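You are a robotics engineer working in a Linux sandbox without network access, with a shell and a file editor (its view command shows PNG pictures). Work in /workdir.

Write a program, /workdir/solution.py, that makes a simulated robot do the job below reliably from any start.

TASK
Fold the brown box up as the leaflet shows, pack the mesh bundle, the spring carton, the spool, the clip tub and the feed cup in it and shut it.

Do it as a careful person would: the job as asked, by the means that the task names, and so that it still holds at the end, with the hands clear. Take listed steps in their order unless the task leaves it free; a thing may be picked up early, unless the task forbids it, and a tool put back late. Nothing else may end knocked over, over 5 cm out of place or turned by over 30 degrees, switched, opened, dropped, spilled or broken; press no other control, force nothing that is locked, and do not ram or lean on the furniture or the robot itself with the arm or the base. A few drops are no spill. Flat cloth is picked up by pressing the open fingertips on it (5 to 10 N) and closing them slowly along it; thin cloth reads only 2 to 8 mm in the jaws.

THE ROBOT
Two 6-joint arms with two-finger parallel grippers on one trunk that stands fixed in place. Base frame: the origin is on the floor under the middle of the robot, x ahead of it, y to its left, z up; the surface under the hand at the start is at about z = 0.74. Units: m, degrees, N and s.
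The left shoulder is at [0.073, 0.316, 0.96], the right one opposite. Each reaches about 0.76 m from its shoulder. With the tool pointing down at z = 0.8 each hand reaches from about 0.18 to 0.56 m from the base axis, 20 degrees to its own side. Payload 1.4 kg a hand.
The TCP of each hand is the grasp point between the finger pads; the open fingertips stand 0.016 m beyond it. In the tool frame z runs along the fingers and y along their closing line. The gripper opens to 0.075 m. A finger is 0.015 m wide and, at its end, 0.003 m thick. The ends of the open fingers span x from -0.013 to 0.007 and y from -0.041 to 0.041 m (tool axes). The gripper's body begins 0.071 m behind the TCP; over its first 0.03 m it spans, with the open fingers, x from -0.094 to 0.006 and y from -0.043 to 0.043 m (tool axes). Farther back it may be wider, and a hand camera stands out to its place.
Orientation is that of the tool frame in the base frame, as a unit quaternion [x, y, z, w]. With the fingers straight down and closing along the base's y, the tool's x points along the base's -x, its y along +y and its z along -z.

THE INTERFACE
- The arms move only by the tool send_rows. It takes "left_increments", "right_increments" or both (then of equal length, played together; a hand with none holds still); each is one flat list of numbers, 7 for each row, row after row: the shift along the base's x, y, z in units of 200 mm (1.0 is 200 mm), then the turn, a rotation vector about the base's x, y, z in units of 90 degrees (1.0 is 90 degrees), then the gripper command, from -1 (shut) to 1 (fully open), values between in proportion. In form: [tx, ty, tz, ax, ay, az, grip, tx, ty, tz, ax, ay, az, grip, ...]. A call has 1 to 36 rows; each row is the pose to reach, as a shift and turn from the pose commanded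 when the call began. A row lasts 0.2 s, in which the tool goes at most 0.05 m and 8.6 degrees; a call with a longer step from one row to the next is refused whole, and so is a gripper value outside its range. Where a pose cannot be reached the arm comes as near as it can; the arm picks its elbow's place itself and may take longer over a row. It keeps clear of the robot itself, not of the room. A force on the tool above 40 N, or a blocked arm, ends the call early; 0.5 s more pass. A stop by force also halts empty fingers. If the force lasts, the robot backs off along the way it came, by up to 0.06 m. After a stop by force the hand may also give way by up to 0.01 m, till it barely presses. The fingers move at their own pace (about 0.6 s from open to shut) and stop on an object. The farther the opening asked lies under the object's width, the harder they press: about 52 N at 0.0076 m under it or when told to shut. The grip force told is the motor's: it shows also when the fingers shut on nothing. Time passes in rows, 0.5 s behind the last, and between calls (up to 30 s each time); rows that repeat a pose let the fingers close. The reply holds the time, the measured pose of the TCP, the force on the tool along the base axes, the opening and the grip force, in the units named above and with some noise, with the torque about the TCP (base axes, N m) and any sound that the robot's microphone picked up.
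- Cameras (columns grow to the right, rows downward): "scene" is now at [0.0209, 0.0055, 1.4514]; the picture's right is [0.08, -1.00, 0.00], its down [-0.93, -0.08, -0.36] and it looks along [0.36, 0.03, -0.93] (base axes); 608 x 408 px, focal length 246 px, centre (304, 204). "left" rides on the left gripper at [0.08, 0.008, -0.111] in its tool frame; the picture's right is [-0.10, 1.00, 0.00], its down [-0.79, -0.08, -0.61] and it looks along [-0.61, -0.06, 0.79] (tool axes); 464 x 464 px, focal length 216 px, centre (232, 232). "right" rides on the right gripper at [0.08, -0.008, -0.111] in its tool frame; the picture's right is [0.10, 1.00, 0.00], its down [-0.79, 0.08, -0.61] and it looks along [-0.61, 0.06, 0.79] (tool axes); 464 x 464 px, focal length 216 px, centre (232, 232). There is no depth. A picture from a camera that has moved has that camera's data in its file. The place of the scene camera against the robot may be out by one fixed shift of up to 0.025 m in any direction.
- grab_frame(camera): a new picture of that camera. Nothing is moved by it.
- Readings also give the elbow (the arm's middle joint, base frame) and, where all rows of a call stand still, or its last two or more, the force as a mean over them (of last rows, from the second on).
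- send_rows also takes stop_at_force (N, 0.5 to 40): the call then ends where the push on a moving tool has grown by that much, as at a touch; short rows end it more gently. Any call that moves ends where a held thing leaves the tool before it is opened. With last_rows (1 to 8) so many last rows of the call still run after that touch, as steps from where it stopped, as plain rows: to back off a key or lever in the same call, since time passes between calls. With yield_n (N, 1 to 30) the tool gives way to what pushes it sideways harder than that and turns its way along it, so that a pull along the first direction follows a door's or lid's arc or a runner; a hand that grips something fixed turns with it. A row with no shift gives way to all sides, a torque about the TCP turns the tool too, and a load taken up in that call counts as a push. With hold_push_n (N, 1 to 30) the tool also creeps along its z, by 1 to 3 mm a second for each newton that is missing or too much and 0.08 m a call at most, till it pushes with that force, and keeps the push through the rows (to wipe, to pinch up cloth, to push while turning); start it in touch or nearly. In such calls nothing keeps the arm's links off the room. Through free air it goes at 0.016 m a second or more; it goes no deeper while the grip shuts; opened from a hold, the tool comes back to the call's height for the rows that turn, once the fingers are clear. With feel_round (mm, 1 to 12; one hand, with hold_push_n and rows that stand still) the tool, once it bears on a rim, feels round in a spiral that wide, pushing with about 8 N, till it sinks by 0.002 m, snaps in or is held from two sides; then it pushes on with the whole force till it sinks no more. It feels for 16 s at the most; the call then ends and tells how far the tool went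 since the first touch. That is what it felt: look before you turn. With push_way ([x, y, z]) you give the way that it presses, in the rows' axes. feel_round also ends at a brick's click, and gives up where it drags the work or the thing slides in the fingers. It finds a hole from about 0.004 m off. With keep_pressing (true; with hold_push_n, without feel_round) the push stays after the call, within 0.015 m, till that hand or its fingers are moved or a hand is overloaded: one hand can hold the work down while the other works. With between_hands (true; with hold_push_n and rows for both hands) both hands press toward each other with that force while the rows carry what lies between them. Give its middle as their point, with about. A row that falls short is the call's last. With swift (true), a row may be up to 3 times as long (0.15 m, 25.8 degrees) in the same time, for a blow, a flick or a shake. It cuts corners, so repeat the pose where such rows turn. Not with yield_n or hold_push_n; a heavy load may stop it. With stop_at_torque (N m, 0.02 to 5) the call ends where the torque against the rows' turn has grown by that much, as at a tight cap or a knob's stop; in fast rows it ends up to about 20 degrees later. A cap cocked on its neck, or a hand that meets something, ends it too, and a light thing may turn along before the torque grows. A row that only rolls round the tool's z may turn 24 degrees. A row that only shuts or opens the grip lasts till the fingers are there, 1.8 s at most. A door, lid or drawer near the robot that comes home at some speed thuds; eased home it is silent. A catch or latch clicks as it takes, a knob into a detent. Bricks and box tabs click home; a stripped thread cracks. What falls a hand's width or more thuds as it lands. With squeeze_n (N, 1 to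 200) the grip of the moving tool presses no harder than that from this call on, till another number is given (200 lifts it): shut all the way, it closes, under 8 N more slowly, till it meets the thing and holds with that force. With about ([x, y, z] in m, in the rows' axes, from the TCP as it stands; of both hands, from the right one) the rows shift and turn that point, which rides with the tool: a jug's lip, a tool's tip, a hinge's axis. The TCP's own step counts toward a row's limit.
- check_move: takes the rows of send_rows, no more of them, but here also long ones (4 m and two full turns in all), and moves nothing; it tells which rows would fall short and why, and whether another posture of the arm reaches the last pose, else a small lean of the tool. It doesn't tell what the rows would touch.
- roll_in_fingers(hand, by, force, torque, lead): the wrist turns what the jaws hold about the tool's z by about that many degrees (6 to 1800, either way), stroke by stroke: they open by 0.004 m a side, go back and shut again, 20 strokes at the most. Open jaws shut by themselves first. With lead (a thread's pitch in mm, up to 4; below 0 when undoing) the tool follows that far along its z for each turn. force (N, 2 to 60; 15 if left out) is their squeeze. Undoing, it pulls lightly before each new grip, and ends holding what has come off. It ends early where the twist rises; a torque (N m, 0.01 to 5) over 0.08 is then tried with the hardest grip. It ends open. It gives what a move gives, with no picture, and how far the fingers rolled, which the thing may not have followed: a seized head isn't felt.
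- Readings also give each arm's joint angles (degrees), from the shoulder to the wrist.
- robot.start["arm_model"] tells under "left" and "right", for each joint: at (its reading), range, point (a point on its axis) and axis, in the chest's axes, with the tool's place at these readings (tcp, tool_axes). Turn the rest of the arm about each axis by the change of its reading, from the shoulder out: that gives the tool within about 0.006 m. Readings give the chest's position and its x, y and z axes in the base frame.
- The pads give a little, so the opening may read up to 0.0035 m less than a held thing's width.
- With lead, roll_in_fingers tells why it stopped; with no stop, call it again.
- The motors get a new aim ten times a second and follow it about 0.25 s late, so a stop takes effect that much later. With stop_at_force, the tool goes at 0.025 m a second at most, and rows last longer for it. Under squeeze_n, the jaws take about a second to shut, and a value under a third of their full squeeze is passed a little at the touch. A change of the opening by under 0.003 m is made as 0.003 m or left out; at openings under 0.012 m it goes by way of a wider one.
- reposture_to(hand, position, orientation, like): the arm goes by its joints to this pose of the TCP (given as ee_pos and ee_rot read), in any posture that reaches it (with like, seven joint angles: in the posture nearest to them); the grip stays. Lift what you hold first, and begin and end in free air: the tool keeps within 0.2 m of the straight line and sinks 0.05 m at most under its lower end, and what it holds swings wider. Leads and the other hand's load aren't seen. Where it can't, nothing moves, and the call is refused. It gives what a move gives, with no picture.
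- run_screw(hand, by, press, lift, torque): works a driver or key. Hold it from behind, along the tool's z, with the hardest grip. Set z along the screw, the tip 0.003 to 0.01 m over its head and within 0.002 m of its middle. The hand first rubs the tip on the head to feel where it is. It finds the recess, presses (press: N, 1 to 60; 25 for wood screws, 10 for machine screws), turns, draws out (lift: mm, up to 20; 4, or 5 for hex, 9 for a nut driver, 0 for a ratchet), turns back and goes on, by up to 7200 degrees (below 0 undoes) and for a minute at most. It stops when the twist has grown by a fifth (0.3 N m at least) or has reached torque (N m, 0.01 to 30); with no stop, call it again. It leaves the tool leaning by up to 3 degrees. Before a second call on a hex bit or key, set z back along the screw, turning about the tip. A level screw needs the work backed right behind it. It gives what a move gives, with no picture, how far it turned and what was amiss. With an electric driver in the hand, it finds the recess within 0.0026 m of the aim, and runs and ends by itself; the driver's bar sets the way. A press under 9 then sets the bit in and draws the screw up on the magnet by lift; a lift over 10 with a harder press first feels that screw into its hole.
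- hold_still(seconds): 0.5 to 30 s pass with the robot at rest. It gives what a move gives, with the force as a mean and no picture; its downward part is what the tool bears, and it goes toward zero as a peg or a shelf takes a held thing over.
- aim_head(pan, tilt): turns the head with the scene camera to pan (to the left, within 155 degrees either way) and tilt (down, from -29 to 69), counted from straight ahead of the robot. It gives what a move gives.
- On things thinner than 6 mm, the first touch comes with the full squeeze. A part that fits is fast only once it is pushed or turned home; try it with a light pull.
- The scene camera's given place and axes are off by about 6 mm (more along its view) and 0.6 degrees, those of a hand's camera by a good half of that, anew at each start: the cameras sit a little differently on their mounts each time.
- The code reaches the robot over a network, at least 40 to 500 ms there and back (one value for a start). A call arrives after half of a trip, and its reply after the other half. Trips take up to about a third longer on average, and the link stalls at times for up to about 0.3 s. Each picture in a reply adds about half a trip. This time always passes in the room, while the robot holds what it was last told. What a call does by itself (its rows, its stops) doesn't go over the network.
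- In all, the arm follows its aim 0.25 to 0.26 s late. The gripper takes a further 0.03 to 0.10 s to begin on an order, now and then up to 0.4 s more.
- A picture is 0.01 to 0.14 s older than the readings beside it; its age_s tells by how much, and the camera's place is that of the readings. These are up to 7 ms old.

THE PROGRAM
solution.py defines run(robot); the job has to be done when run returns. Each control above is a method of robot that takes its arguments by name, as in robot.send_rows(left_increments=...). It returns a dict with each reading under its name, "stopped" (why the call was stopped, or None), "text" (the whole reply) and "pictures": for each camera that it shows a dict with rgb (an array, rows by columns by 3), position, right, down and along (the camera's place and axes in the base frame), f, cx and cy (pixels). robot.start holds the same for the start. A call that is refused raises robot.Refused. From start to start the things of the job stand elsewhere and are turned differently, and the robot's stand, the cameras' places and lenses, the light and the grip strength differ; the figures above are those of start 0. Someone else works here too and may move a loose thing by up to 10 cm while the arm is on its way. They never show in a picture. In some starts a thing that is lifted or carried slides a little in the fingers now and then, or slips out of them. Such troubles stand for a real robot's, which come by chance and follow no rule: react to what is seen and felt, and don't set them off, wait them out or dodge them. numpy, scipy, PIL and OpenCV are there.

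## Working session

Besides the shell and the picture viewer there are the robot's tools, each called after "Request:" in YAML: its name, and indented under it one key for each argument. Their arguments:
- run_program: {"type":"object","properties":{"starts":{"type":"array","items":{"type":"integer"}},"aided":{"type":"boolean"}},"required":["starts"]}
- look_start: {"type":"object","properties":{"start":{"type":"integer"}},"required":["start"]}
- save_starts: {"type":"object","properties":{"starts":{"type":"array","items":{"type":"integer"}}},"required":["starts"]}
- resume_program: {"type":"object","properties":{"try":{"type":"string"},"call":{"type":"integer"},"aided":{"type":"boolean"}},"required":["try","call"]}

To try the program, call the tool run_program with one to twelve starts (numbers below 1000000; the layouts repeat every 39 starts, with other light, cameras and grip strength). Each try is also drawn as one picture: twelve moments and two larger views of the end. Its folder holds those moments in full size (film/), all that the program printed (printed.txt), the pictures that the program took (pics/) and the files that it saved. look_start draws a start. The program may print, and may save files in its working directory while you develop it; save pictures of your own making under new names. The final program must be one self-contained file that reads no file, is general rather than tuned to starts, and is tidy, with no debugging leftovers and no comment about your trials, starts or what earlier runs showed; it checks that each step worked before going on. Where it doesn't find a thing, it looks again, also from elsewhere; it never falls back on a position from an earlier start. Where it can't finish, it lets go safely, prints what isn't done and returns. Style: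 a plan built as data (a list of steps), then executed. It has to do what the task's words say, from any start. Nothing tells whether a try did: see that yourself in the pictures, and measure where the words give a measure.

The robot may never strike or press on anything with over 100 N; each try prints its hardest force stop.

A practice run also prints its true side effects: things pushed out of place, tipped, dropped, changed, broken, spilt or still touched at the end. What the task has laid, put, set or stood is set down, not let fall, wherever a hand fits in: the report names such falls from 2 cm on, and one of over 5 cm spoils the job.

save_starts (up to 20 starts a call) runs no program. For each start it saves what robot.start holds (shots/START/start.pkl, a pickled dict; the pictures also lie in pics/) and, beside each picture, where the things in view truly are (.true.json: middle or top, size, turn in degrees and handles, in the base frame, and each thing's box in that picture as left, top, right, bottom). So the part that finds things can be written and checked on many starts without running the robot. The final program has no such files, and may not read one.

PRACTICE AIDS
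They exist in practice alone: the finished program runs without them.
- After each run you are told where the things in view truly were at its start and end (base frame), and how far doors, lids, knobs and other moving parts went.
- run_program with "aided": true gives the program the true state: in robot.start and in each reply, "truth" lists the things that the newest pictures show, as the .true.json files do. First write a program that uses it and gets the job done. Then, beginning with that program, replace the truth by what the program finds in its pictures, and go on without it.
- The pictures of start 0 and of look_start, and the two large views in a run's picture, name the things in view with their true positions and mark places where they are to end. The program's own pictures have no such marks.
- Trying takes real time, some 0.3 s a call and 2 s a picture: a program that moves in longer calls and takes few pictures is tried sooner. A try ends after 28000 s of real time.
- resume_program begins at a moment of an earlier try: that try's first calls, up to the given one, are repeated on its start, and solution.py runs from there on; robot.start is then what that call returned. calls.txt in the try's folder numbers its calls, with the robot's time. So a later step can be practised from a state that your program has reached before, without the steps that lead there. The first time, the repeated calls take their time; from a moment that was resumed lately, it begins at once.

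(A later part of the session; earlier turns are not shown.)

View /workdir/pics/m.png

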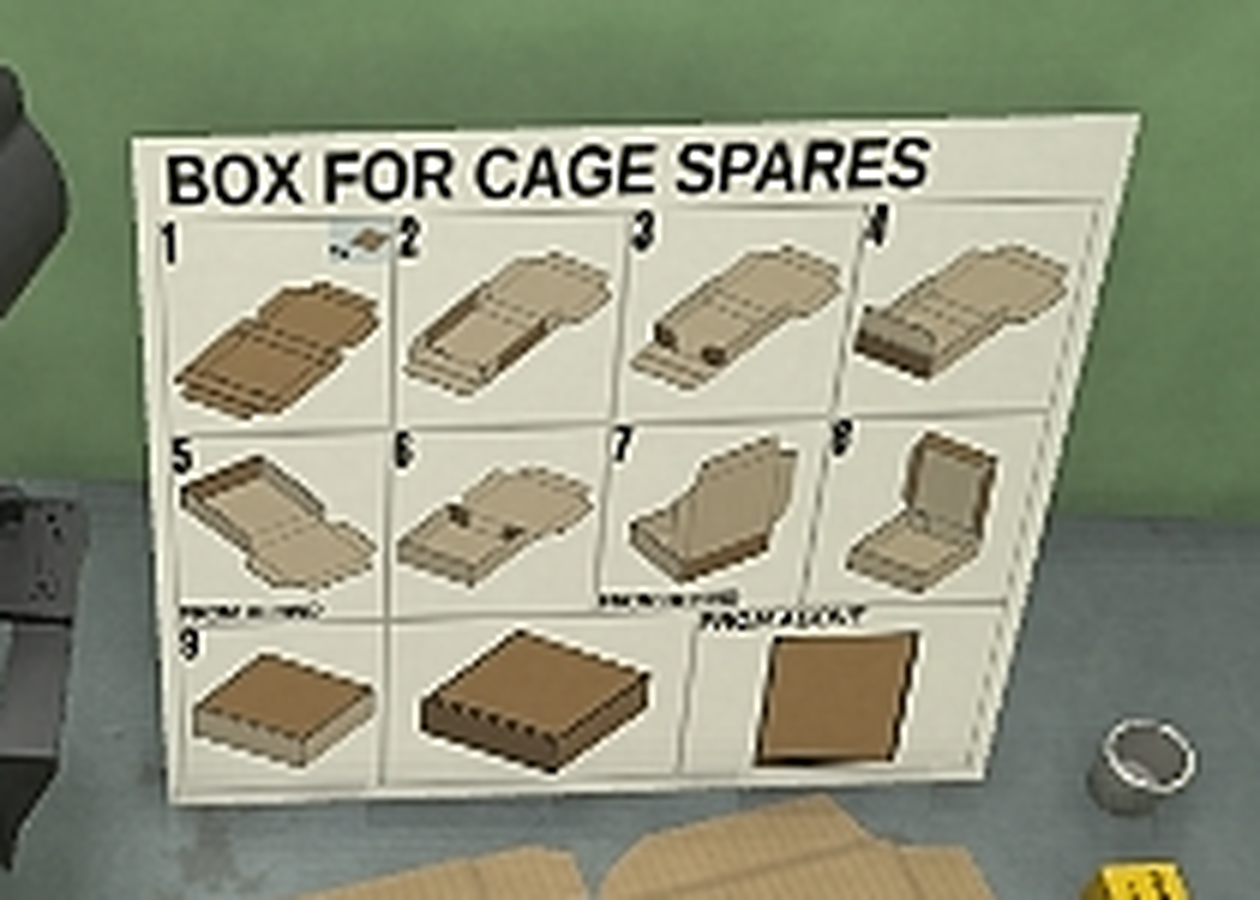

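```bash
cd /workdir; cat > lay.py <<'E'
import json,pickle
import numpy as np
P={}
for s in range(39):
    T={}
    for c in ['scene','left','right']:
        for t in json.load(open(f'shots/{s}/pics/000_{c}.true.json'))['things']:
            T[t['name']]=t
    b=T['brown box'];a=np.radians(b['yaw']);R=np.array([[np.cos(a),-np.sin(a)],[np.sin(a),np.cos(a)]])
    d=pickle.load(open(f'shots/{s}/start.pkl','rb'))
    sc=d['pictures']['scene']
    print(s,b['centre'][:2],b['yaw'],'|',*[(k[:4],T[k]['centre'][:2]) if k in T else k+'?' for k in ['mesh bundle','spool','clip tub','spring carton','feed cup']],sc['position'],sc['f'],d['head pan, tilt'])
    for k,t in T.items():
        if 'pivot' in t:
            f=lambda p:R.T@(np.array(p[:2])-b['centre'][:2])
            P.setdefault(k,[]).append(np.r_[f(t['centre']),f(t['pivot']),R.T@t['axis'][:2],f(t['handles'][0]) if 'handles' in t else [0,0]])
for k,v in sorted(P.items()):
    v=np.array(v);print(k,len(v),np.round(np.median(v,0)*1000,1),np.round(v.std(0)*1000,1))
E
python3 lay.py
```

```text
0 [0.38, 0.136] -176.0 | ('mesh', [0.323, 0.534]) ('spoo', [0.361, 0.371]) ('clip', [0.489, 0.439]) ('spri', [0.298, -0.258]) ('feed', [0.405, -0.374]) [0.0209 0.0055 1.4514] 245.6 [4.7, 68.8]
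1 [0.415, 0.15] 178.0 | ('mesh', [0.348, 0.585]) ('spoo', [0.384, 0.412]) ('clip', [0.543, 0.544]) ('spri', [0.326, -0.288]) ('feed', [0.507, -0.275]) [0.0309 0.0228 1.4611] 278.9 [16.5, 61.2]
2 [0.376, 0.065] 159.0 | ('mesh', [0.334, 0.344]) ('spoo', [0.509, 0.331]) ('clip', [0.543, 0.184]) ('spri', [0.305, -0.32]) ('feed', [0.504, -0.233]) [ 0.0376 -0.0085  1.4646] 271.2 [-5.8, 58.8]
3 [0.312, -0.078] 159.0 | ('mesh', [0.281, 0.224]) ('spoo', [0.555, 0.329]) ('clip', [0.38, 0.2]) ('spri', [0.246, -0.516]) ('feed', [0.443, -0.47]) [ 0.0318 -0.0174  1.4608] 281.1 [-12.6, 61.5]
4 [0.286, -0.059] -4.0 | ('mesh', [0.301, 0.34]) ('spoo', [0.393, 0.386]) ('clip', [0.451, 0.272]) ('spri', [0.361, -0.518]) ('feed', [0.415, -0.327]) [ 0.0241 -0.0091  1.4539] 315.5 [-7.4, 66.7]
5 [0.343, -0.027] -162.0 | ('mesh', [0.259, 0.275]) ('spoo', [0.494, 0.319]) ('clip', [0.378, 0.394]) ('spri', [0.457, -0.391]) ('feed', [0.556, -0.404]) [0.0299 0.003  1.4577] 274.9 [2.3, 63.7]
6 [0.41, -0.126] 6.0 | ('mesh', [0.549, 0.241]) ('spoo', [0.388, 0.398]) ('clip', [0.522, 0.416]) ('spri', [0.318, -0.37]) ('feed', [0.505, -0.459]) [ 0.0386 -0.0083  1.4655] 249.1 [-5.6, 58.2]
7 [0.392, -0.021] -20.0 | ('mesh', [0.294, 0.39]) ('spoo', [0.591, 0.452]) ('clip', [0.619, 0.325]) ('spri', [0.383, -0.302]) ('feed', [0.502, -0.314]) [0.0347 0.0144 1.4628] 241.0 [10.2, 60.1]
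8 [0.378, 0.003] 159.0 | ('mesh', [0.244, 0.248]) ('spoo', [0.315, 0.365]) ('clip', [0.412, 0.221]) ('spri', [0.222, -0.375]) ('feed', [0.368, -0.49]) [ 0.0249 -0.0055  1.4541] 296.9 [-4.5, 66.6]
9 [0.394, 0.124] 175.0 | ('mesh', [0.245, 0.384]) ('spoo', [0.331, 0.404]) ('clip', [0.468, 0.414]) ('spri', [0.402, -0.275]) ('feed', [0.52, -0.25]) [0.0296 0.0097 1.4579] 296.6 [7.3, 63.5]
10 [0.516, 0.19] -173.0 | ('mesh', [0.383, 0.436]) ('spoo', [0.578, 0.434]) ('clip', [0.707, 0.422]) ('spri', [0.385, -0.114]) ('feed', [0.667, -0.315]) [0.0403 0.0208 1.4693] 240.1 [13.5, 55.7]
11 [0.377, 0.0] 152.0 | ('mesh', [0.327, 0.333]) ('spoo', [0.519, 0.219]) ('clip', [0.355, 0.229]) ('spri', [0.393, -0.487]) ('feed', [0.314, -0.369]) [ 0.0304 -0.0069  1.4583] 309.9 [-5.1, 63.3]
12 [0.409, -0.05] 160.0 | ('mesh', [0.419, 0.319]) ('spoo', [0.586, 0.231]) ('clip', [0.312, 0.195]) ('spri', [0.455, -0.438]) ('feed', [0.598, -0.355]) [ 0.0351 -0.0083  1.4624] 268.5 [-5.8, 60.3]
13 [0.392, 0.117] 141.0 | ('mesh', [0.303, 0.477]) ('spoo', [0.524, 0.398]) ('clip', [0.286, 0.368]) ('spri', [0.464, -0.382]) ('feed', [0.462, -0.137]) [0.0306 0.0089 1.4586] 241.4 [6.6, 63.0]
14 [0.508, 0.057] -169.0 | ('mesh', [0.644, 0.272]) ('spoo', [0.781, 0.284]) ('clip', [0.519, 0.432]) ('spri', [0.545, -0.431]) ('feed', [0.347, -0.256]) [0.0432 0.0063 1.4698] 280.6 [4.1, 55.3]
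15 [0.357, 0.178] -176.0 | ('mesh', [0.318, 0.503]) ('spoo', [0.33, 0.408]) ('clip', [0.481, 0.421]) ('spri', [0.412, -0.193]) ('feed', [0.549, -0.202]) [0.0305 0.0247 1.4613] 269.4 [17.9, 61.1]
16 [0.482, 0.04] 177.0 | ('mesh', [0.343, 0.293]) ('spoo', [0.656, 0.232]) ('clip', [0.545, 0.306]) ('spri', [0.297, -0.233]) ('feed', [0.437, -0.436]) [ 0.0364 -0.0049  1.4632] 312.4 [-3.4, 59.7]
17 [0.411, 0.209] 173.0 | ('mesh', [0.536, 0.513]) ('spoo', [0.424, 0.462]) ('clip', [0.606, 0.379]) ('spri', [0.249, -0.258]) ('feed', [0.494, -0.153]) [0.027  0.0112 1.4561] 316.1 [8.7, 64.9]
18 [0.345, 0.146] 173.0 | ('mesh', [0.304, 0.519]) ('spoo', [0.598, 0.362]) ('clip', [0.515, 0.502]) ('spri', [0.242, -0.277]) ('feed', [0.455, -0.212]) [0.0315 0.011  1.4596] 249.3 [8.1, 62.3]
19 [0.3, -0.06] 6.0 | ('mesh', [0.364, 0.446]) ('spoo', [0.218, 0.379]) ('clip', [0.364, 0.349]) ('spri', [0.416, -0.499]) ('feed', [0.353, -0.355]) [ 0.0304 -0.0031  1.4581] 230.2 [-2.3, 63.4]
20 [0.386, 0.228] 160.0 | ('mesh', [0.35, 0.561]) ('spoo', [0.653, 0.352]) ('clip', [0.572, 0.477]) ('spri', [0.327, -0.218]) ('feed', [0.45, -0.284]) [0.0406 0.0152 1.4683] 295.4 [10.0, 56.3]
21 [0.387, 0.024] 147.0 | ('mesh', [0.285, 0.366]) ('spoo', [0.366, 0.384]) ('clip', [0.227, 0.247]) ('spri', [0.523, -0.423]) ('feed', [0.509, -0.256]) [2.9200e-02 1.2000e-03 1.4572e+00] 293.0 [0.9, 64.1]
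22 [0.444, -0.019] 178.0 | ('mesh', [0.555, 0.34]) ('spoo', [0.441, 0.271]) ('clip', [0.305, 0.249]) ('spri', [0.335, -0.445]) ('feed', [0.58, -0.356]) [ 0.0344 -0.0198  1.4635] 289.0 [-13.8, 59.6]
23 [0.519, 0.169] -177.0 | ('mesh', [0.486, 0.501]) ('spoo', [0.618, 0.391]) ('clip', [0.344, 0.263]) ('spri', [0.403, -0.191]) ('feed', [0.493, -0.365]) [0.0385 0.0103 1.4657] 254.8 [7.0, 58.1]
24 [0.37, 0.059] 173.0 | ('mesh', [0.256, 0.28]) ('spoo', [0.362, 0.318]) ('clip', [0.488, 0.346]) ('spri', [0.273, -0.363]) ('feed', [0.231, -0.479]) [ 0.027  -0.0156  1.4566] 288.9 [-12.0, 64.5]
25 [0.378, 0.141] -178.0 | ('mesh', [0.301, 0.398]) ('spoo', [0.402, 0.428]) ('clip', [0.54, 0.387]) ('spri', [0.365, -0.343]) ('feed', [0.518, -0.258]) [0.0377 0.0128 1.4652] 232.3 [8.7, 58.4]
26 [0.381, 0.046] 162.0 | ('mesh', [0.524, 0.268]) ('spoo', [0.336, 0.267]) ('clip', [0.463, 0.374]) ('spri', [0.487, -0.35]) ('feed', [0.412, -0.377]) [ 0.0448 -0.0062  1.4716] 296.6 [-3.9, 54.2]
27 [0.403, 0.093] 173.0 | ('mesh', [0.325, 0.477]) ('spoo', [0.273, 0.314]) ('clip', [0.404, 0.334]) ('spri', [0.251, -0.344]) ('feed', [0.409, -0.277]) [0.0218 0.0181 1.4534] 232.3 [15.0, 67.1]
28 [0.392, -0.004] -169.0 | ('mesh', [0.265, 0.246]) ('spoo', [0.411, 0.269]) ('clip', [0.576, 0.28]) ('spri', [0.348, -0.561]) ('feed', [0.442, -0.534]) [ 0.0235 -0.0219  1.4554] 307.4 [-17.5, 65.5]
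29 [0.486, 0.134] 157.0 | ('mesh', [0.631, 0.478]) ('spoo', [0.603, 0.378]) ('clip', [0.469, 0.429]) ('spri', [0.403, -0.292]) ('feed', [0.491, -0.26]) [ 0.0424 -0.0065  1.4691] 241.2 [-4.2, 55.7]
30 [0.418, 0.144] 173.0 | ('mesh', [0.472, 0.41]) ('spoo', [0.563, 0.346]) ('clip', [0.32, 0.338]) ('spri', [0.386, -0.254]) ('feed', [0.369, -0.374]) [0.0393 0.0086 1.4662] 269.8 [5.7, 57.7]
31 [0.458, -0.036] 32.0 | ('mesh', [0.521, 0.417]) ('spoo', [0.729, 0.248]) ('clip', [0.531, 0.292]) ('spri', [0.537, -0.385]) ('feed', [0.389, -0.35]) [4.2500e-02 1.2000e-03 1.4689e+00] 307.5 [0.8, 55.9]
32 [0.41, 0.109] 160.0 | ('mesh', [0.436, 0.439]) ('spoo', [0.284, 0.338]) ('clip', [0.446, 0.323]) ('spri', [0.316, -0.32]) ('feed', [0.555, -0.258]) [0.0339 0.006  1.4612] 306.7 [4.3, 61.2]
33 [0.382, -0.125] -15.0 | ('mesh', [0.455, 0.331]) ('spoo', [0.575, 0.271]) ('clip', [0.262, 0.285]) ('spri', [0.445, -0.358]) ('feed', [0.572, -0.391]) [ 3.2000e-02 -7.0000e-04  1.4594e+00] 232.6 [-0.5, 62.5]
34 [0.497, 0.038] -173.0 | ('mesh', [0.436, 0.337]) ('spoo', [0.746, 0.282]) ('clip', [0.671, 0.368]) ('spri', [0.37, -0.309]) ('feed', [0.344, -0.145]) [0.0401 0.0134 1.4675] 243.2 [8.8, 56.8]
35 [0.374, 0.038] 144.0 | ('mesh', [0.271, 0.245]) ('spoo', [0.503, 0.409]) ('clip', [0.332, 0.335]) ('spri', [0.276, -0.437]) ('feed', [0.666, -0.367]) [ 0.0345 -0.0032  1.4615] 267.2 [-2.3, 60.9]
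36 [0.432, 0.038] 150.0 | ('mesh', [0.665, 0.33]) ('spoo', [0.511, 0.265]) ('clip', [0.417, 0.303]) ('spri', [0.433, -0.476]) ('feed', [0.581, -0.35]) [ 0.0367 -0.0147  1.4646] 240.5 [-10.0, 58.8]
37 [0.469, 0.09] -172.0 | ('mesh', [0.413, 0.403]) spool? ('clip', [0.541, 0.429]) ('spri', [0.593, -0.311]) feed cup? [4.5000e-02 1.0000e-03 1.4717e+00] 226.9 [0.7, 54.2]
38 [0.486, 0.02] 172.0 | ('mesh', [0.481, 0.412]) ('spoo', [0.579, 0.338]) ('clip', [0.397, 0.258]) ('spri', [0.399, -0.344]) ('feed', [0.433, -0.438]) [ 0.0393 -0.0025  1.4659] 261.3 [-1.7, 57.9]
brown box back wall 26 [ 2.000e-01  1.082e+02  1.000e-01  8.670e+01  9.996e+02 -3.000e-01
  0.000e+00  0.000e+00] [0.6 0.3 0.4 0.3 2.2 6.7 0.  0. ]
brown box front wall 35 [-1.000e-01 -1.082e+02 -0.000e+00 -8.670e+01 -9.996e+02  1.000e-01
  0.000e+00  0.000e+00] [0.7 0.4 0.8 0.3 2.3 6.4 0.  0. ]
brown box inner wall 32 [-1.000e-01 -1.577e+02  5.000e-01 -1.362e+02 -9.996e+02  2.000e-01
  2.000e-01 -1.706e+02] [1.1 0.4 0.9 0.4 2.3 6.5 1.1 0.4]
brown box left back ear 9 [-113.1  107.8 -113.9   83.5  998.5   -2.8 -104.1  126.1] [0.6 0.6 0.4 0.7 2.6 7.  0.7 0.6]
brown box left front ear 17 [ -113.1  -110.5  -113.8   -83.5 -1000.2     1.3  -104.2  -130.8] [0.8 0.8 0.7 0.8 2.6 7.2 1.  0.8]
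brown box left lid wing 17 [-1.036e+02  2.143e+02 -8.730e+01  2.115e+02  1.000e-01  9.996e+02
 -1.141e+02  2.240e+02] [0.9 0.6 1.  0.7 5.6 2.5 0.9 0.6]
brown box left side 12 [-1.133e+02 -1.000e-01 -9.160e+01 -1.000e-01  1.900e+00  9.997e+02
  0.000e+00  0.000e+00] [0.4 0.8 0.3 0.5 7.6 2.8 0.  0. ]
brown box lid 27 [-2.000e-01  2.113e+02 -2.000e-01  1.297e+02  9.996e+02  5.000e-01
  0.000e+00  0.000e+00] [1.  0.4 0.6 0.4 2.2 5.4 0.  0. ]
brown box lid flap 23 [-3.0000e-01  3.0990e+02 -6.0000e-01  2.9270e+02  1.0004e+03  5.0000e-01
 -5.0000e-01  3.1980e+02] [1.6 0.4 1.4 0.4 2.4 4.9 1.6 0.4]
brown box right back ear 25 [1.1290e+02 1.0800e+02 1.1380e+02 8.3300e+01 1.0004e+03 1.0000e-01
 1.0890e+02 1.2570e+02] [0.5 0.7 0.4 0.7 2.2 5.4 0.7 0.7]
brown box right front ear 34 [ 113.  -110.1  113.6  -83.1 -999.9    0.   108.8 -131. ] [0.9 0.7 0.6 0.7 2.3 5.7 0.9 0.7]
brown box right lid wing 22 [ 1.0340e+02  2.1430e+02  8.6900e+01  2.1160e+02  9.0000e-01 -1.0004e+03
  1.1360e+02  2.2370e+02] [0.9 0.7 0.9 0.5 5.7 2.  1.  0.7]
brown box right side 34 [ 1.131e+02  1.000e-01  9.140e+01 -2.000e-01 -2.000e-01 -9.999e+02
  0.000e+00  0.000e+00] [0.4 0.7 0.3 0.7 6.1 2.4 0.  0. ]
brown box wall top 35 [-2.000e-01 -1.331e+02  3.000e-01 -1.296e+02 -9.996e+02  1.000e-01
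  0.000e+00  0.000e+00] [0.9 0.4 0.9 0.4 2.3 6.4 0.  0. ]
```

```bash
cd /workdir; mkdir -p src; cat > src/kin.py <<'E'
import numpy as np, cv2, time, pickle
from scipy.spatial.transform import Rotation as Rot

def unit(v):
    v = np.asarray(v, float); return v / np.linalg.norm(v)
def rot(axis, deg):
    return Rot.from_rotvec(unit(axis) * np.radians(deg)).as_matrix()
def frame(z, x):
    z = unit(z); x = np.asarray(x, float); x = unit(x - z * (x @ z))
    return np.column_stack([x, np.cross(z, x), z])
def rotvec(R):
    return Rot.from_matrix(R).as_rotvec()

class Arm:
    def __init__(s, m, chest_p, chest_R):
        k = [0, 1, 3, 4, 5, 6]
        s.at = np.array(m['at'])[k]; s.rng = np.array(m['range'])[k]
        s.pt = np.array(m['point'])[k] @ chest_R.T + chest_p
        s.ax = np.array([unit(m['axis'][i]) for i in k]) @ chest_R.T
        s.tcp = chest_R @ m['tcp'] + chest_p
        s.R = chest_R @ Rot.from_matrix(np.array(m['tool_axes']).T).as_matrix()
    def fk(s, q, full=False):
        R = np.eye(3); t = np.zeros(3); P = []; A = []
        for i in range(6):
            p = R @ s.pt[i] + t; a = R @ s.ax[i]; P.append(p); A.append(a)
            Q = cv2.Rodrigues(a * np.radians(q[i] - s.at[i]))[0]
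            R = Q @ R; t = Q @ (t - p) + p
        out = R @ s.tcp + t, R @ s.R
        return out + (np.array(P), np.array(A)) if full else out
    def ik(s, p, R, q0, n=40):
        q = np.array(q0, float)
        for _ in range(n):
            pp, RR, P, A = s.fk(q, True)
            e = np.r_[p - pp, 0.2 * cv2.Rodrigues(R @ RR.T)[0].ravel()]
            if np.linalg.norm(e) < 1e-4: break
            J = np.vstack([np.cross(A, pp - P).T, 0.2 * A.T])
            d = np.degrees(np.linalg.solve(J.T @ J + 1e-4 * np.eye(6), J.T @ e))
            d *= min(1, 20 / (np.abs(d).max() + 1e-9))
            q = np.clip(q + d, s.rng[:, 0], s.rng[:, 1])
        return q, np.linalg.norm(e)
def arms(st):
    return {h: Arm(st['arm_model'][h], np.array(st['chest position']), np.array(st['chest axes']).T) for h in ('left', 'right')}
E
cat > src/e1.py <<'E'
DOWN = frame([0,0,-1],[-1,0,0])
class B:
    def __init__(s, robot):
        s.r = robot; s.last = robot.start
        s.cmd = {h: s.read(h) for h in ('left','right')}; s.g = {'left':1.,'right':1.}
    def read(s,h): return np.array(s.last[h+'_ee_pos']), Rot.from_quat(s.last[h+'_ee_rot']).as_matrix()
    def move(s, step=0.03, **T):
        kw = {k:T.pop(k) for k in list(T) if k not in ('left','right')}
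        n = 1
        for h,(p,R,g) in T.items():
            p0,R0 = s.cmd[h]
            n = max(n, int(np.ceil(np.linalg.norm(np.array(p)-p0)/step)), int(np.ceil(np.degrees(np.linalg.norm(rotvec(R@R0.T)))/7)))
        for h,(p,R,g) in T.items():
            p0,R0 = s.cmd[h]; rows=[]
            for i in range(1,n+1):
                rows += list((np.array(p)-p0)*i/n/0.2)+list(rotvec(R@R0.T)*i/n/(np.pi/2))+[g]
            kw[h+'_increments']=[float(x) for x in rows]; s.cmd[h]=(np.array(p,float),R)
        s.last = s.r.send_rows(**kw); return s.last
def run(robot):
    import os, sys
    print(os.getcwd(), os.listdir('.'), [m for m in dir(robot) if not m.startswith('_')])
    print(robot.start.get('truth'))
    b = B(robot)
    t=time.time()
    r = b.move(left=([0.25,0.35,0.95],DOWN,1), right=([0.25,-0.35,0.95],DOWN,1))
    print(r['text'], list(r['pictures']), list(r), time.time()-t)
    r = robot.grab_frame(camera='scene'); print(r['text'], list(r), time.time()-t)
    r = robot.aim_head(pan=0,tilt=50); print(r['text'], list(r['pictures']), time.time()-t)
    r = robot.grab_frame(camera='scene')
    # leaflet
    for y in (-0.1,):
        b.move(right=([0.45,y,0.92],rot([0,1,0],-35)@DOWN,1)); r=robot.grab_frame(camera='right')
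    b.move(right=([0.38,-0.15,0.86],rot([0,1,0],25)@DOWN,1)); r=robot.grab_frame(camera='right')
    b.move(right=([0.34,-0.02,0.84],rot([0,1,0],15)@DOWN,1)); r=robot.grab_frame(camera='right'); print(b.last['text'])
    b.move(right=([0.34,-0.15,0.9],DOWN,1))
    b.move(left=([0.3,0.08,0.8],rot([0,0,1],-60)@DOWN,1)); r=robot.grab_frame(camera='left'); print(b.last['text'])
    b.move(left=([0.34,0.05,0.92],rot([0,0,1],-90)@rot([0,1,0],-30)@DOWN,1)); r=robot.grab_frame(camera='left'); print(b.last['text'])
    b.move(right=([0.34,-0.15,0.9],DOWN,-1)); robot.hold_still(seconds=1); r=robot.grab_frame(camera='left');r=robot.grab_frame(camera='right')
    print(time.time()-t)
E
cat src/kin.py src/e1.py > solution.py
```

```text
(no output)
```

Request:
run_program:
  starts: [5]
  aided: true

```text
start 5: the program ran to its end; ended at 29 s after 19 calls; force stops 0; side effects: none; picture: runs/003_start5/film.png
truly, at the start (base frame, m): brown box middle [0.343, -0.027, 0.741], turned -162.0 degrees; mesh bundle middle [0.259, 0.275, 0.75], turned -60.0 degrees; brown box inside top [0.343, -0.029, 0.743], turned -162.0 degrees; spring carton middle [0.457, -0.391, 0.753], turned -173.0 degrees; spool middle [0.494, 0.319, 0.752], turned 176.0 degrees; clip tub middle [0.378, 0.394, 0.754], turned 156.0 degrees; feed cup middle [0.556, -0.404, 0.755], turned -154.0 degrees; brown box left front ear middle [0.415, 0.113, 0.741], turned to -0.0 degrees (shut 90.0, open 0.0); brown box inner wall middle [0.293, 0.123, 0.741], turned to 0.0 degrees (shut 90.0, open 0.0); brown box wall top middle [0.301, 0.099, 0.741], turned to -0.0 degrees (shut 90.0, open 0.0); brown box front wall middle [0.309, 0.076, 0.741], turned to -0.0 degrees (shut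 90.0, open 0.0); brown box left side middle [0.45, 0.009, 0.741], turned to 0.0 degrees (shut 90.0, open 0.0); brown box right front ear middle [0.201, 0.042, 0.741], turned to -0.0 degrees (shut 90.0, open 0.0); brown box right lid wing middle [0.312, -0.263, 0.741], turned to 0.0 degrees (shut 90.0, open 0.0); brown box right side middle [0.235, -0.063, 0.741], turned to 0.0 degrees (shut 90.0, open 0.0); brown box lid flap middle [0.441, -0.321, 0.741], turned to 0.0 degrees (shut 90.0, open 0.0)
truly, at the end (base frame, m): brown box middle [0.343, -0.027, 0.741], turned -162.0 degrees; mesh bundle middle [0.259, 0.275, 0.75], turned -60.0 degrees; brown box inside top [0.343, -0.029, 0.743], turned -162.0 degrees; spring carton middle [0.457, -0.391, 0.753], turned -173.0 degrees; spool middle [0.494, 0.319, 0.752], turned 176.0 degrees; clip tub middle [0.378, 0.394, 0.754], turned 156.0 degrees; feed cup middle [0.556, -0.404, 0.755], turned -154.0 degrees; brown box back wall middle [0.377, -0.13, 0.741], turned to -0.0 degrees (shut 90.0, open 0.0); brown box right back ear middle [0.27, -0.165, 0.741], turned to 0.0 degrees (shut 90.0, open 0.0); brown box front wall middle [0.309, 0.076, 0.741], turned to -0.0 degrees (shut 90.0, open 0.0); brown box wall top middle [0.301, 0.099, 0.741], turned to -0.0 degrees (shut 90.0, open 0.0); brown box lid middle [0.409, -0.227, 0.741], turned to 0.0 degrees (shut 90.0, open 0.0); brown box inner wall middle [0.293, 0.123, 0.741], turned to 0.0 degrees (shut 90.0, open 0.0); brown box right lid wing middle [0.312, -0.263, 0.741], turned to 0.0 degrees (shut 90.0, open 0.0); brown box left front ear middle [0.415, 0.113, 0.741], turned to -0.0 degrees (shut 90.0, open 0.0); brown box left side middle [0.45, 0.009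, 0.741], turned to 0.0 degrees (shut 90.0, open 0.0)
truly, parts that move: brown box left front ear turns from 90 (shut) to 0 (open) degrees: -0 at the start, -0 to -0 on the way, -0 at the end; brown box inner wall turns from 90 (shut) to 0 (open) degrees: 0 at the start, 0 to 0 on the way, 0 at the end; brown box wall top turns from 90 (shut) to 0 (open) degrees: -0 at the start, -0 to -0 on the way, -0 at the end; brown box front wall turns from 90 (shut) to 0 (open) degrees: -0 at the start, -0 to -0 on the way, -0 at the end; brown box left side turns from 90 (shut) to 0 (open) degrees: 0 at the start, 0 to 0 on the way, 0 at the end; brown box right front ear turns from 90 (shut) to 0 (open) degrees: -0 at the start, -0 to -0 on the way, -0 at the end; brown box right lid wing turns from 90 (shut) to 0 (open) degrees: 0 at the start, 0 to 0 on the way, 0 at the end; brown box right side turns from 90 (shut) to 0 (open) degrees: 0 at the start, 0 to 0 on the way, 0 at the end
.0, 0.0, 1.0]]
head pan, tilt: [-0.1, 50.0] [] 1.5377225875854492
time_s: 14.3
left_ee_pos: [0.2506, 0.3497, 0.9496]
left_ee_rot: [-0.001, 1.0, 0.005, 0.0]
left_ft_force: [2.1, -1.2, 0.5]
left_ft_torque: [0.02, 0.01, 0.04]
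left_grip_width: 0.0751
left_grasp_force: 0.0
left_joint angles: [-11.6, -6.7, 0.0, 117.8, 68.8, 90.5, -11.5]
left_elbow: [0.0492, 0.2979, 1.222]
right_ee_pos: [0.3389, -0.0227, 0.8357]
right_ee_rot: [0.001, 0.99, -0.007, -0.14]
right_ft_force: [2.0, 1.0, -1.1]
right_ft_torque: [0.03, 0.02, 0.03]
right_grip_width: 0.0751
right_grasp_force: 0.2
right_joint angles: [37.3, 54.0, 0.0, 63.5, 75.9, 80.9, 36.2]
right_elbow: [0.2458, -0.1591, 1.1149]
right joints allow a turn about the tool's z of: [80.0, -160.0]
chest position: [-0.0001, -0.0001, 0.9599]
chest axes: [[1.0, 0.0, 0.0], [0.0, 1.0, 0.0], [0.0, 0.0, 1.0]]
head pan, tilt: [-0.1, 50.0]
time_s: 20.2
left_ee_pos: [0.2987, 0.0835, 0.802]
left_ee_rot: [0.494, 0.87, 0.0, -0.002]
left_ft_force: [-3.8, 5.2, 0.3]
left_ft_torque: [-0.03, -0.02, 0.04]
left_grip_width: 0.0751
left_grasp_force: 0.1
left_joint angles: [44.2, 31.4, 0.0, 106.9, 41.9, 90.0, -15.0]
left_elbow: [0.173, 0.1899, 1.185]
right_ee_pos: [0.3394, -0.1472, 0.8997]
right_ee_rot: [0.002, 1.0, 0.001, -0.006]
right_ft_force: [4.1, 1.9, 0.6]
right_ft_torque: [-0.01, 0.05, -0.09]
right_grip_width: 0.0751
right_grasp_force: 0.1
right_joint angles: [25.1, 21.5, 0.0, 97.5, 61.6, 89.6, 25.3]
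right_elbow: [0.1659, -0.2499, 1.2058]
left joints allow a turn about the tool's z of: [100.0, -140.0]
chest position: [-0.0001, -0.0001, 0.9599]
chest axes: [[1.0, 0.0, 0.0], [0.0, 1.0, 0.0], [0.0, 0.0, 1.0]]
head pan, tilt: [-0.1, 50.0]
time_s: 23.1
left_ee_pos: [0.3372, 0.0508, 0.9125]
left_ee_rot: [0.683, 0.687, -0.179, 0.173]
left_ft_force: [-1.9, 1.2, -2.1]
left_ft_torque: [0.03, -0.07, 0.05]
left_grip_width: 0.0751
left_grasp_force: 0.0
left_joint angles: [36.7, 13.6, 0.0, 105.5, 43.1, 66.9, -49.3]
left_elbow: [0.1261, 0.2511, 1.2171]
right_ee_pos: [0.3393, -0.1473, 0.8996]
right_ee_rot: [0.002, 1.0, 0.001, -0.006]
right_ft_force: [2.4, 1.4, 0.1]
right_ft_torque: [0.03, 0.02, -0.03]
right_grip_width: 0.0751
right_grasp_force: 0.1
right_joint angles: [25.1, 21.5, 0.0, 97.5, 61.6, 89.6, 25.3]
right_elbow: [0.1659, -0.2499, 1.2058]
left joints allow a turn about the tool's z of: [60.0, -180.0]
chest position: [-0.0001, -0.0001, 0.9599]
chest axes: [[1.0, 0.0, 0.0], [0.0, 1.0, 0.0], [0.0, 0.0, 1.0]]
head pan, tilt: [-0.1, 50.0]
10.17181921005249
```

```bash
cd /workdir; ls -R runs/003_start5 | head -80; head -c 2500 runs/003_start5/printed.txt; cat runs/003_start5/calls.txt | cut -c1-200
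```

```text
runs/003_start5:
calls.txt
film
film.png
pics
printed.txt
solution.py

runs/003_start5/film:
00_0s.png
01_3s.png
02_3s.png
03_5s.png
04_12s.png
05_12s.png
06_17s.png
07_17s.png
08_23s.png
09_28s.png
10_28s.png
11_29s.png

runs/003_start5/pics:
000_left.json
000_left.png
000_right.json
000_right.png
000_scene.json
000_scene.png
002_scene.json
002_scene.png
004_scene.json
004_scene.png
006_right.json
006_right.png
009_right.json
009_right.png
011_right.json
011_right.png
015_left.json
015_left.png
018_left.json
018_left.png
021_left.json
021_left.png
022_right.json
022_right.png
/workdir/runs/003_start5 ['.link', 'solution.py', 'printed.txt', 'pics'] ['Refused', 'start']
[{'name': 'brown box', 'centre': [0.343, -0.027, 0.741], 'size': [0.183, 0.173, 0.003], 'yaw': -162.0, 'tilt': 0, 'foot_top_z': [0.74, 0.743]}, {'name': 'mesh bundle', 'centre': [0.259, 0.275, 0.75], 'size': [0.079, 0.054, 0.021], 'yaw': -60.0, 'tilt': 0, 'foot_top_z': [0.74, 0.761]}, {'name': 'brown box inside', 'top': [0.343, -0.029, 0.743], 'size': [0.156, 0.136], 'yaw': -162.0}, {'name': 'spring carton', 'centre': [0.457, -0.391, 0.753], 'size': [0.07, 0.036, 0.026], 'yaw': -173.0, 'tilt': 0, 'foot_top_z': [0.74, 0.766]}, {'name': 'spool', 'centre': [0.494, 0.319, 0.752], 'size': [0.05, 0.05, 0.024], 'yaw': 176.0, 'tilt': 0, 'foot_top_z': [0.74, 0.764]}, {'name': 'clip tub', 'centre': [0.378, 0.394, 0.754], 'size': [0.049, 0.049, 0.029], 'yaw': 156.0, 'tilt': 0, 'foot_top_z': [0.74, 0.769]}, {'name': 'feed cup', 'centre': [0.556, -0.404, 0.755], 'size': [0.042, 0.041, 0.03], 'yaw': -154.0, 'tilt': 0, 'foot_top_z': [0.74, 0.77]}, {'name': 'brown box left front ear', 'centre': [0.415, 0.113, 0.741], 'handles': [[0.4, 0.13, 0.741]], 'moves': 'turns', 'axis': [0.95, 0.32, 0.0], 'pivot': [0.424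, 0.088, 0.741], 'now': -0.0, 'shut_open': [90.0, 0.0]}, {'name': 'brown box inner wall', 'centre': [0.293, 0.123, 0.741], 'handles': [[0.289, 0.135, 0.741]], 'moves': 'turns', 'axis': [0.95, 0.32, 0.0], 'pivot': [0.3, 0.102, 0.741], 'now': 0.0, 'shut_open': [90.0, 0.0]}, {'name': 'brown box wall top', 'centre': [0.301, 0.099, 0.741], 'moves': 'turns', 'axis': [0.95, 0.32, 0.0], 'pivot': [0.302, 0.096, 0.741], 'now': -0.0, 'shut_open': [90.0, 0.0]}, {'name': 'brown box front wall', 'centre': [0.309, 0.076, 0.741], 'moves': 'turns', 'axis': [0.95, 0.32, 0.0], 'pivot': [0.315, 0.055, 0.741], 'now': -0.0, 'shut_open': [90.0, 0.0]}, {'name': 'brown box left side', 'centre': [0.45, 0.009, 0.741], 'moves': 'turns', 'axis': [0.32, -0.95, 0.0], 'pivot': [0.43, 0.002, 0.741], 'now': 0.0, 'shut_open': [90.0, 0.0]}, {'name': 'brown box right front ear', 'centre': [0.201, 0.042, 0.741], 'handles': [[0.198, 0.063, 0.741]], 'moves': 'turns', 'axis': [0.95, 0.32, 0.0], 'pivot': [0.209, 0.016, 0.741], 'now': -0.0, 'shut_open': [90.0, 0.0]}, {'name': 'brown box right lid wing', 'centre': [0.312, -0.263, 0.741], 'handles': [[0.305, -0.275, 0.741]], 'moves': 'turns', 'axis': [-0.32, 0.95, 0.0], 'pivot': [0.327, -0.255, 0.741], 'now': 0.0, 'shut_open': [90.0, 0.0]}, {'name': 'brown box right sid1 2.3 s send_rows
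2 2.8 s grab_frame
3 4.6 s aim_head
4 5.0 s grab_frame
5 8.3 s send_rows
6 8.7 s grab_frame
7 11.8 s send_rows
8 12.2 s grab_frame
9 14.3 s send_rows
10 14.8 s grab_frame
11 16.9 s send_rows
12 20.2 s send_rows
13 20.6 s grab_frame
14 23.1 s send_rows
15 23.5 s grab_frame
16 25.3 s send_rows
17 27.2 s hold_still
18 27.6 s grab_frame
19 28.3 s grab_frame
```

View /workdir/runs/003_start5/film.png

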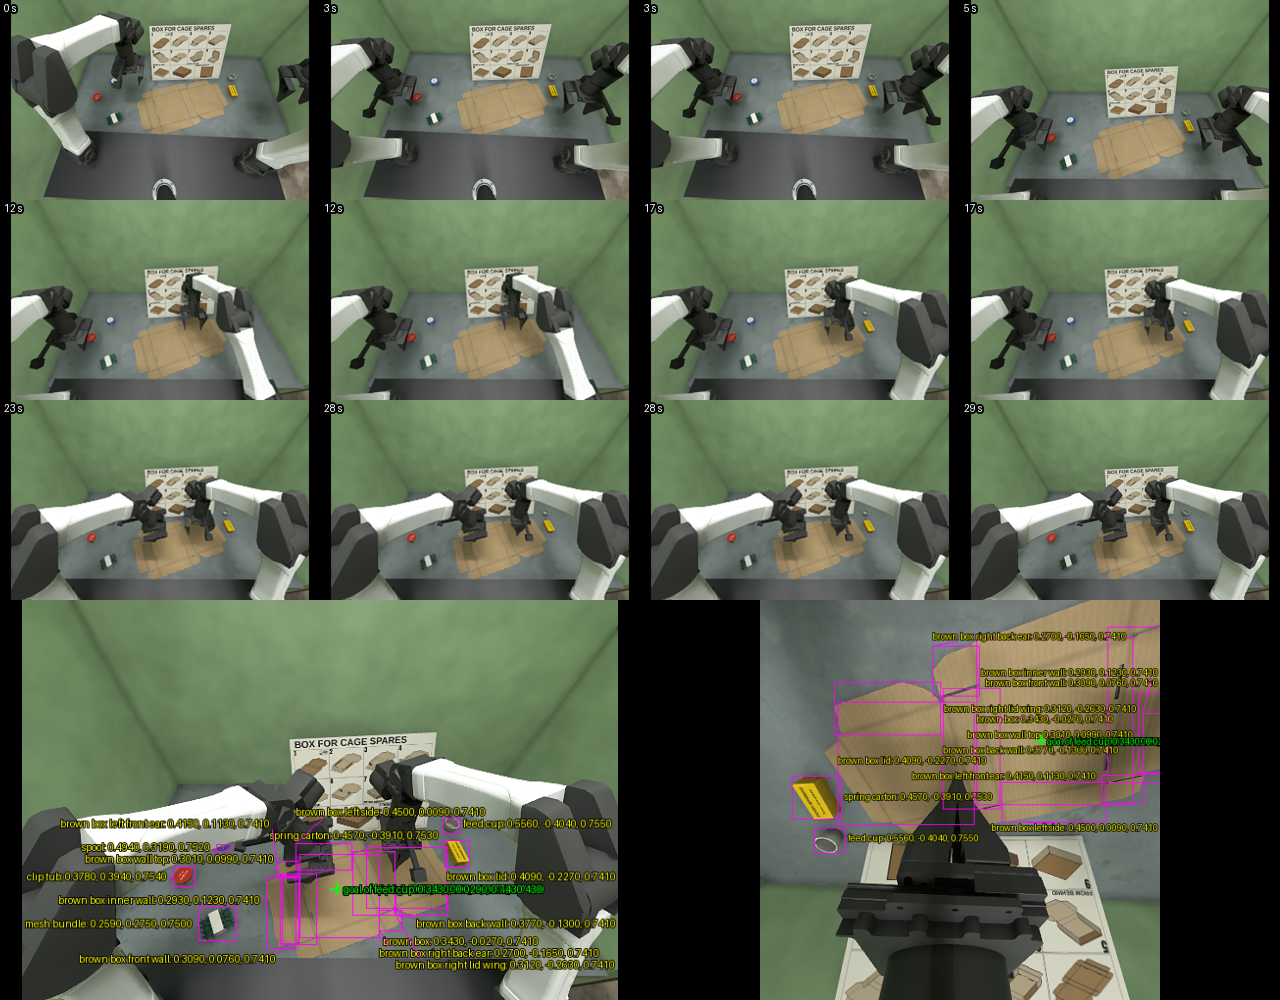

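```bash
cd /workdir; cat > m.py <<'E'
#!/usr/bin/env python3
"""m.py RUN cols scale name... : montage of a run's pictures (hand pictures turned 180)"""
import sys,glob,cv2,numpy as np
run=sorted(glob.glob(f'/workdir/runs/{sys.argv[1]}*'))[-1]; cols=int(sys.argv[2]); sc=float(sys.argv[3])
fs=[]
for n in sys.argv[4:]:
    crop=None
    if '@' in n: n,c=n.split('@'); crop=[int(x) for x in c.split(',')]
    fs+=[(f,crop) for f in sorted(glob.glob(f'{run}/pics/{n}*.png')) or sorted(glob.glob(f'{run}/{n}*.png')) or sorted(glob.glob(f'{run}/{n}*.jpg'))]
ims=[]
for f,c in fs:
    im=cv2.imread(f)
    if im.shape[:2]==(464,464): im=im[::-1,::-1]
    if c: im=im[c[1]:c[3],c[0]:c[2]]
    im=cv2.resize(im,None,fx=sc,fy=sc,interpolation=cv2.INTER_CUBIC if sc>1 else cv2.INTER_AREA)
    cv2.putText(im,f.split('/')[-1][:-4],(3,14),0,0.5,(0,255,255),1); ims.append(im)
H=max(i.shape[0] for i in ims);W=max(i.shape[1] for i in ims)
o=np.zeros((H*(-(-len(ims)//cols)),W*min(cols,len(ims)),3),np.uint8)
for k,i in enumerate(ims): o[H*(k//cols):H*(k//cols)+i.shape[0],W*(k%cols):W*(k%cols)+i.shape[1]]=i
cv2.imwrite('/workdir/pics/m.png',o);print(o.shape)
E
chmod +x m.py; ./m.py 003 3 1.3 006 009 011 015 018 021
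```

```text
(1206, 1809, 3)
```

View /workdir/pics/m.png

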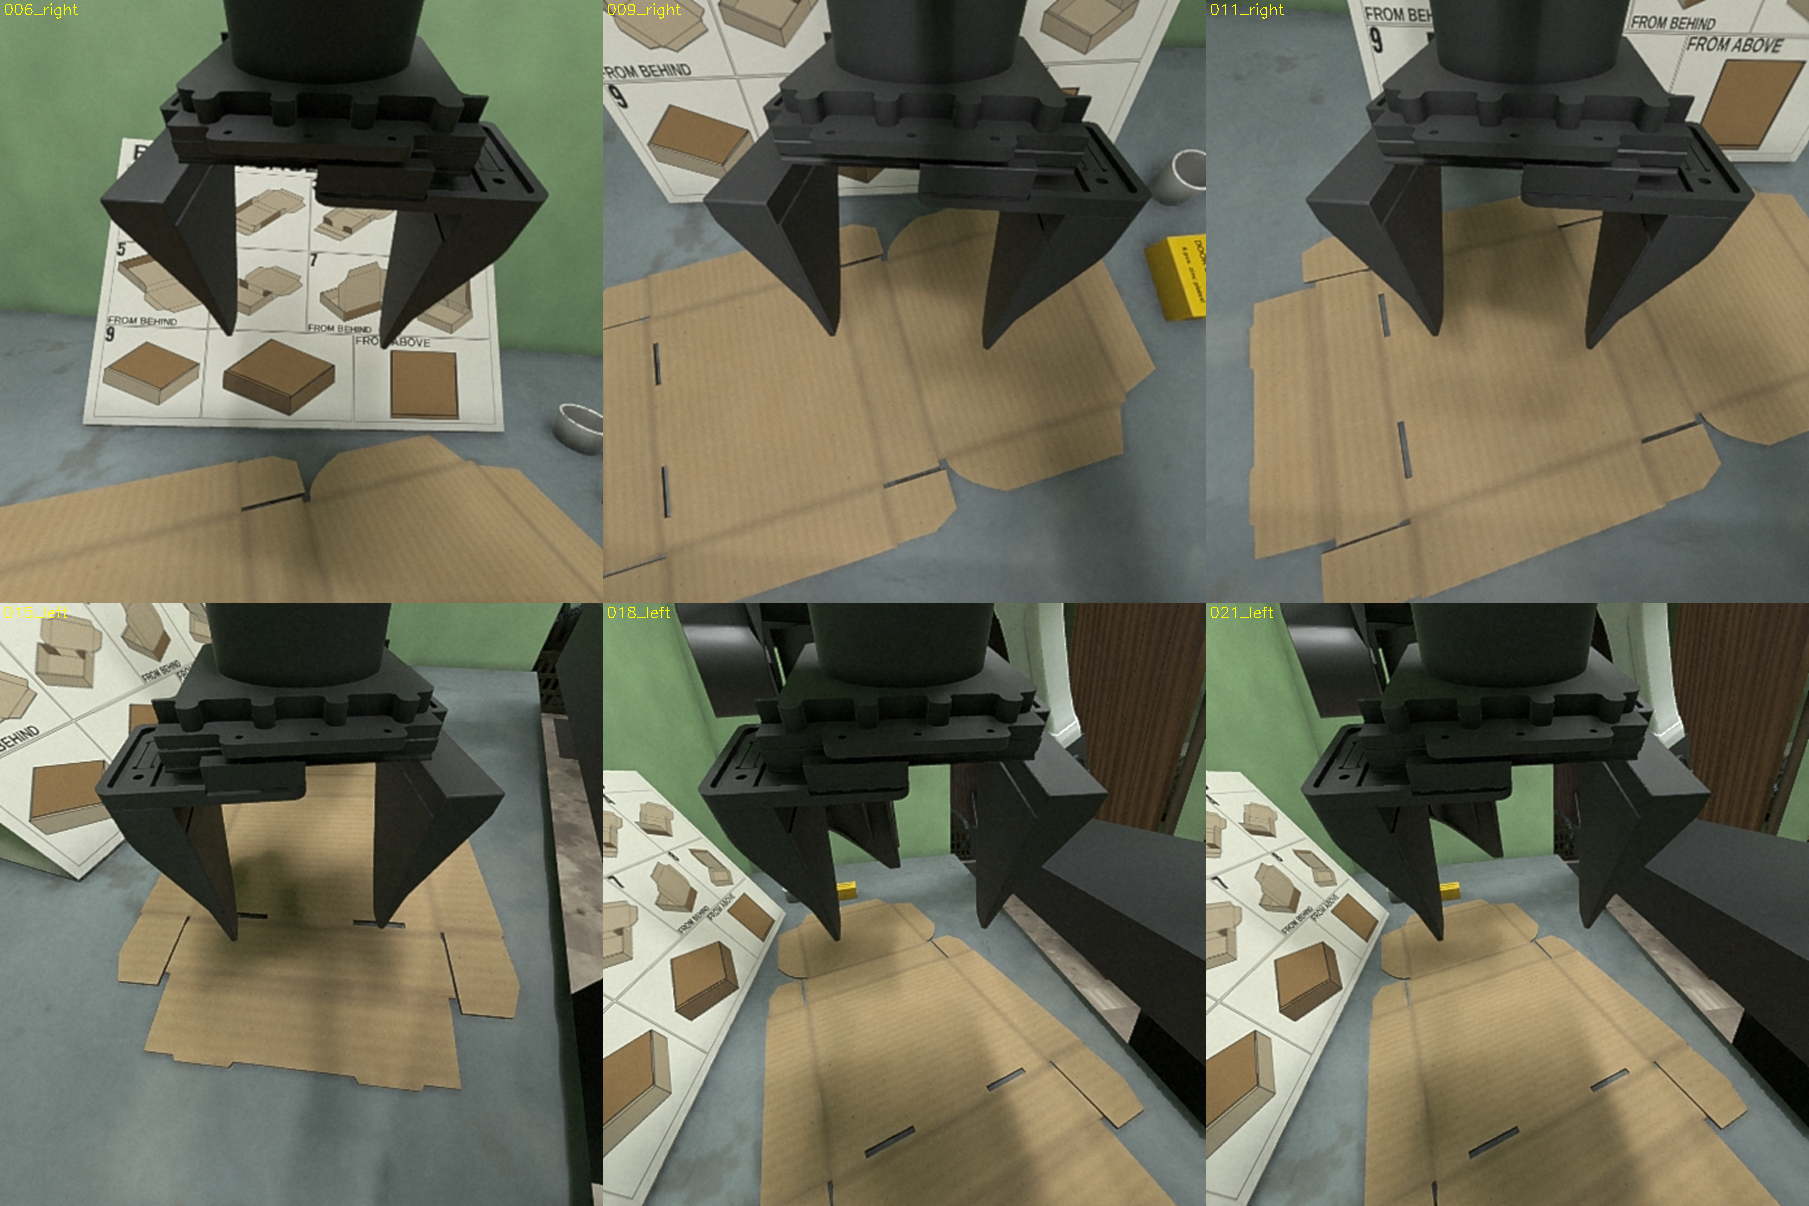

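```bash
cd /workdir; cat > src/b0.py <<'E'
DOWN = frame([0,0,-1],[-1,0,0])
X,Y,Z=np.eye(3)
class B:
    def __init__(s, robot):
        s.r = robot; s.last = robot.start; s.log=[]
        s.cmd = {h: s.read(h) for h in ('left','right')}; s.g = {'left':1.,'right':1.}
    def read(s,h): return np.array(s.last[h+'_ee_pos']), Rot.from_quat(s.last[h+'_ee_rot']).as_matrix()
    def move(s, step=0.03, **T):
        kw = {k:T.pop(k) for k in list(T) if k not in ('left','right')}
        n = 1
        for h,(p,R,g) in T.items():
            p0,R0 = s.cmd[h]
            n = max(n, int(np.ceil(np.linalg.norm(np.array(p)-p0)/step)), int(np.ceil(np.degrees(np.linalg.norm(rotvec(R@R0.T)))/7)))
        for h,(p,R,g) in T.items():
            p0,R0 = s.cmd[h]; rows=[]
            for i in list(range(1,n+1))+[n]:
                rows += list((np.array(p)-p0)*i/n/0.2)+list(rotvec(R@R0.T)*i/n/(np.pi/2))+[g]
            kw[h+'_increments']=[float(x) for x in rows]; s.cmd[h]=(np.array(p,float),R)
        s.last = s.r.send_rows(**kw)
        if s.last['stopped']: print('STOP',s.last['stopped'])
        return s.last
    def pic(s,c):
        r=s.r.grab_frame(camera=c); s.log.append(dict(cam=c,r=r,last=s.last,cmd=dict(s.cmd))); return r
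E
cat > src/e2.py <<'E'
def run(robot):
    b = B(robot); A=arms(robot.start)
    c=np.array([t for t in robot.start['truth'] if t['name']=='brown box'][0]['centre'])
    home=dict(left=([0.25,0.35,0.95],DOWN,1), right=([0.25,-0.35,0.95],DOWN,1))
    b.move(**home); r=b.pic('scene'); print(r['text'],list(r))
    rng=np.random.default_rng(1)
    for h,sg in (('left',1),('right',-1)):
        q=np.array(b.last[h+'_joint angles'])[[0,1,3,4,5,6]]
        k=0
        while k<25:
            p=c+[rng.uniform(-.1,.04),rng.uniform(-.12,.12)+0.05*sg,rng.uniform(.05,.16)]
            R=Rot.from_rotvec([rng.uniform(-.5,.5),rng.uniform(-.4,.3),0]).as_matrix()@rot(Z,-sg*rng.uniform(0,110))@DOWN
            q2,e=A[h].ik(p,R,q)
            if e>1e-3 or (np.minimum(q2-A[h].rng[:,0],A[h].rng[:,1]-q2)<8).any(): continue
            q=q2;k+=1
            b.move(**{h:(p,R,1 if k%5 else -1)}); b.pic(h)
            print(h,np.round((b.read(h)[0]-p)*1000,1),np.round(np.degrees(rotvec(b.read(h)[1]@R.T)),1),b.last[h+'_ft_force'])
        b.move(**{h:(p+[0,0,.05],DOWN,1)})
        b.move(**{h:home[h]})
    pickle.dump((robot.start,b.log),open('log.pkl','wb'))
E
cat src/kin.py src/b0.py src/e2.py > solution.py
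```

```text
(no output)
```

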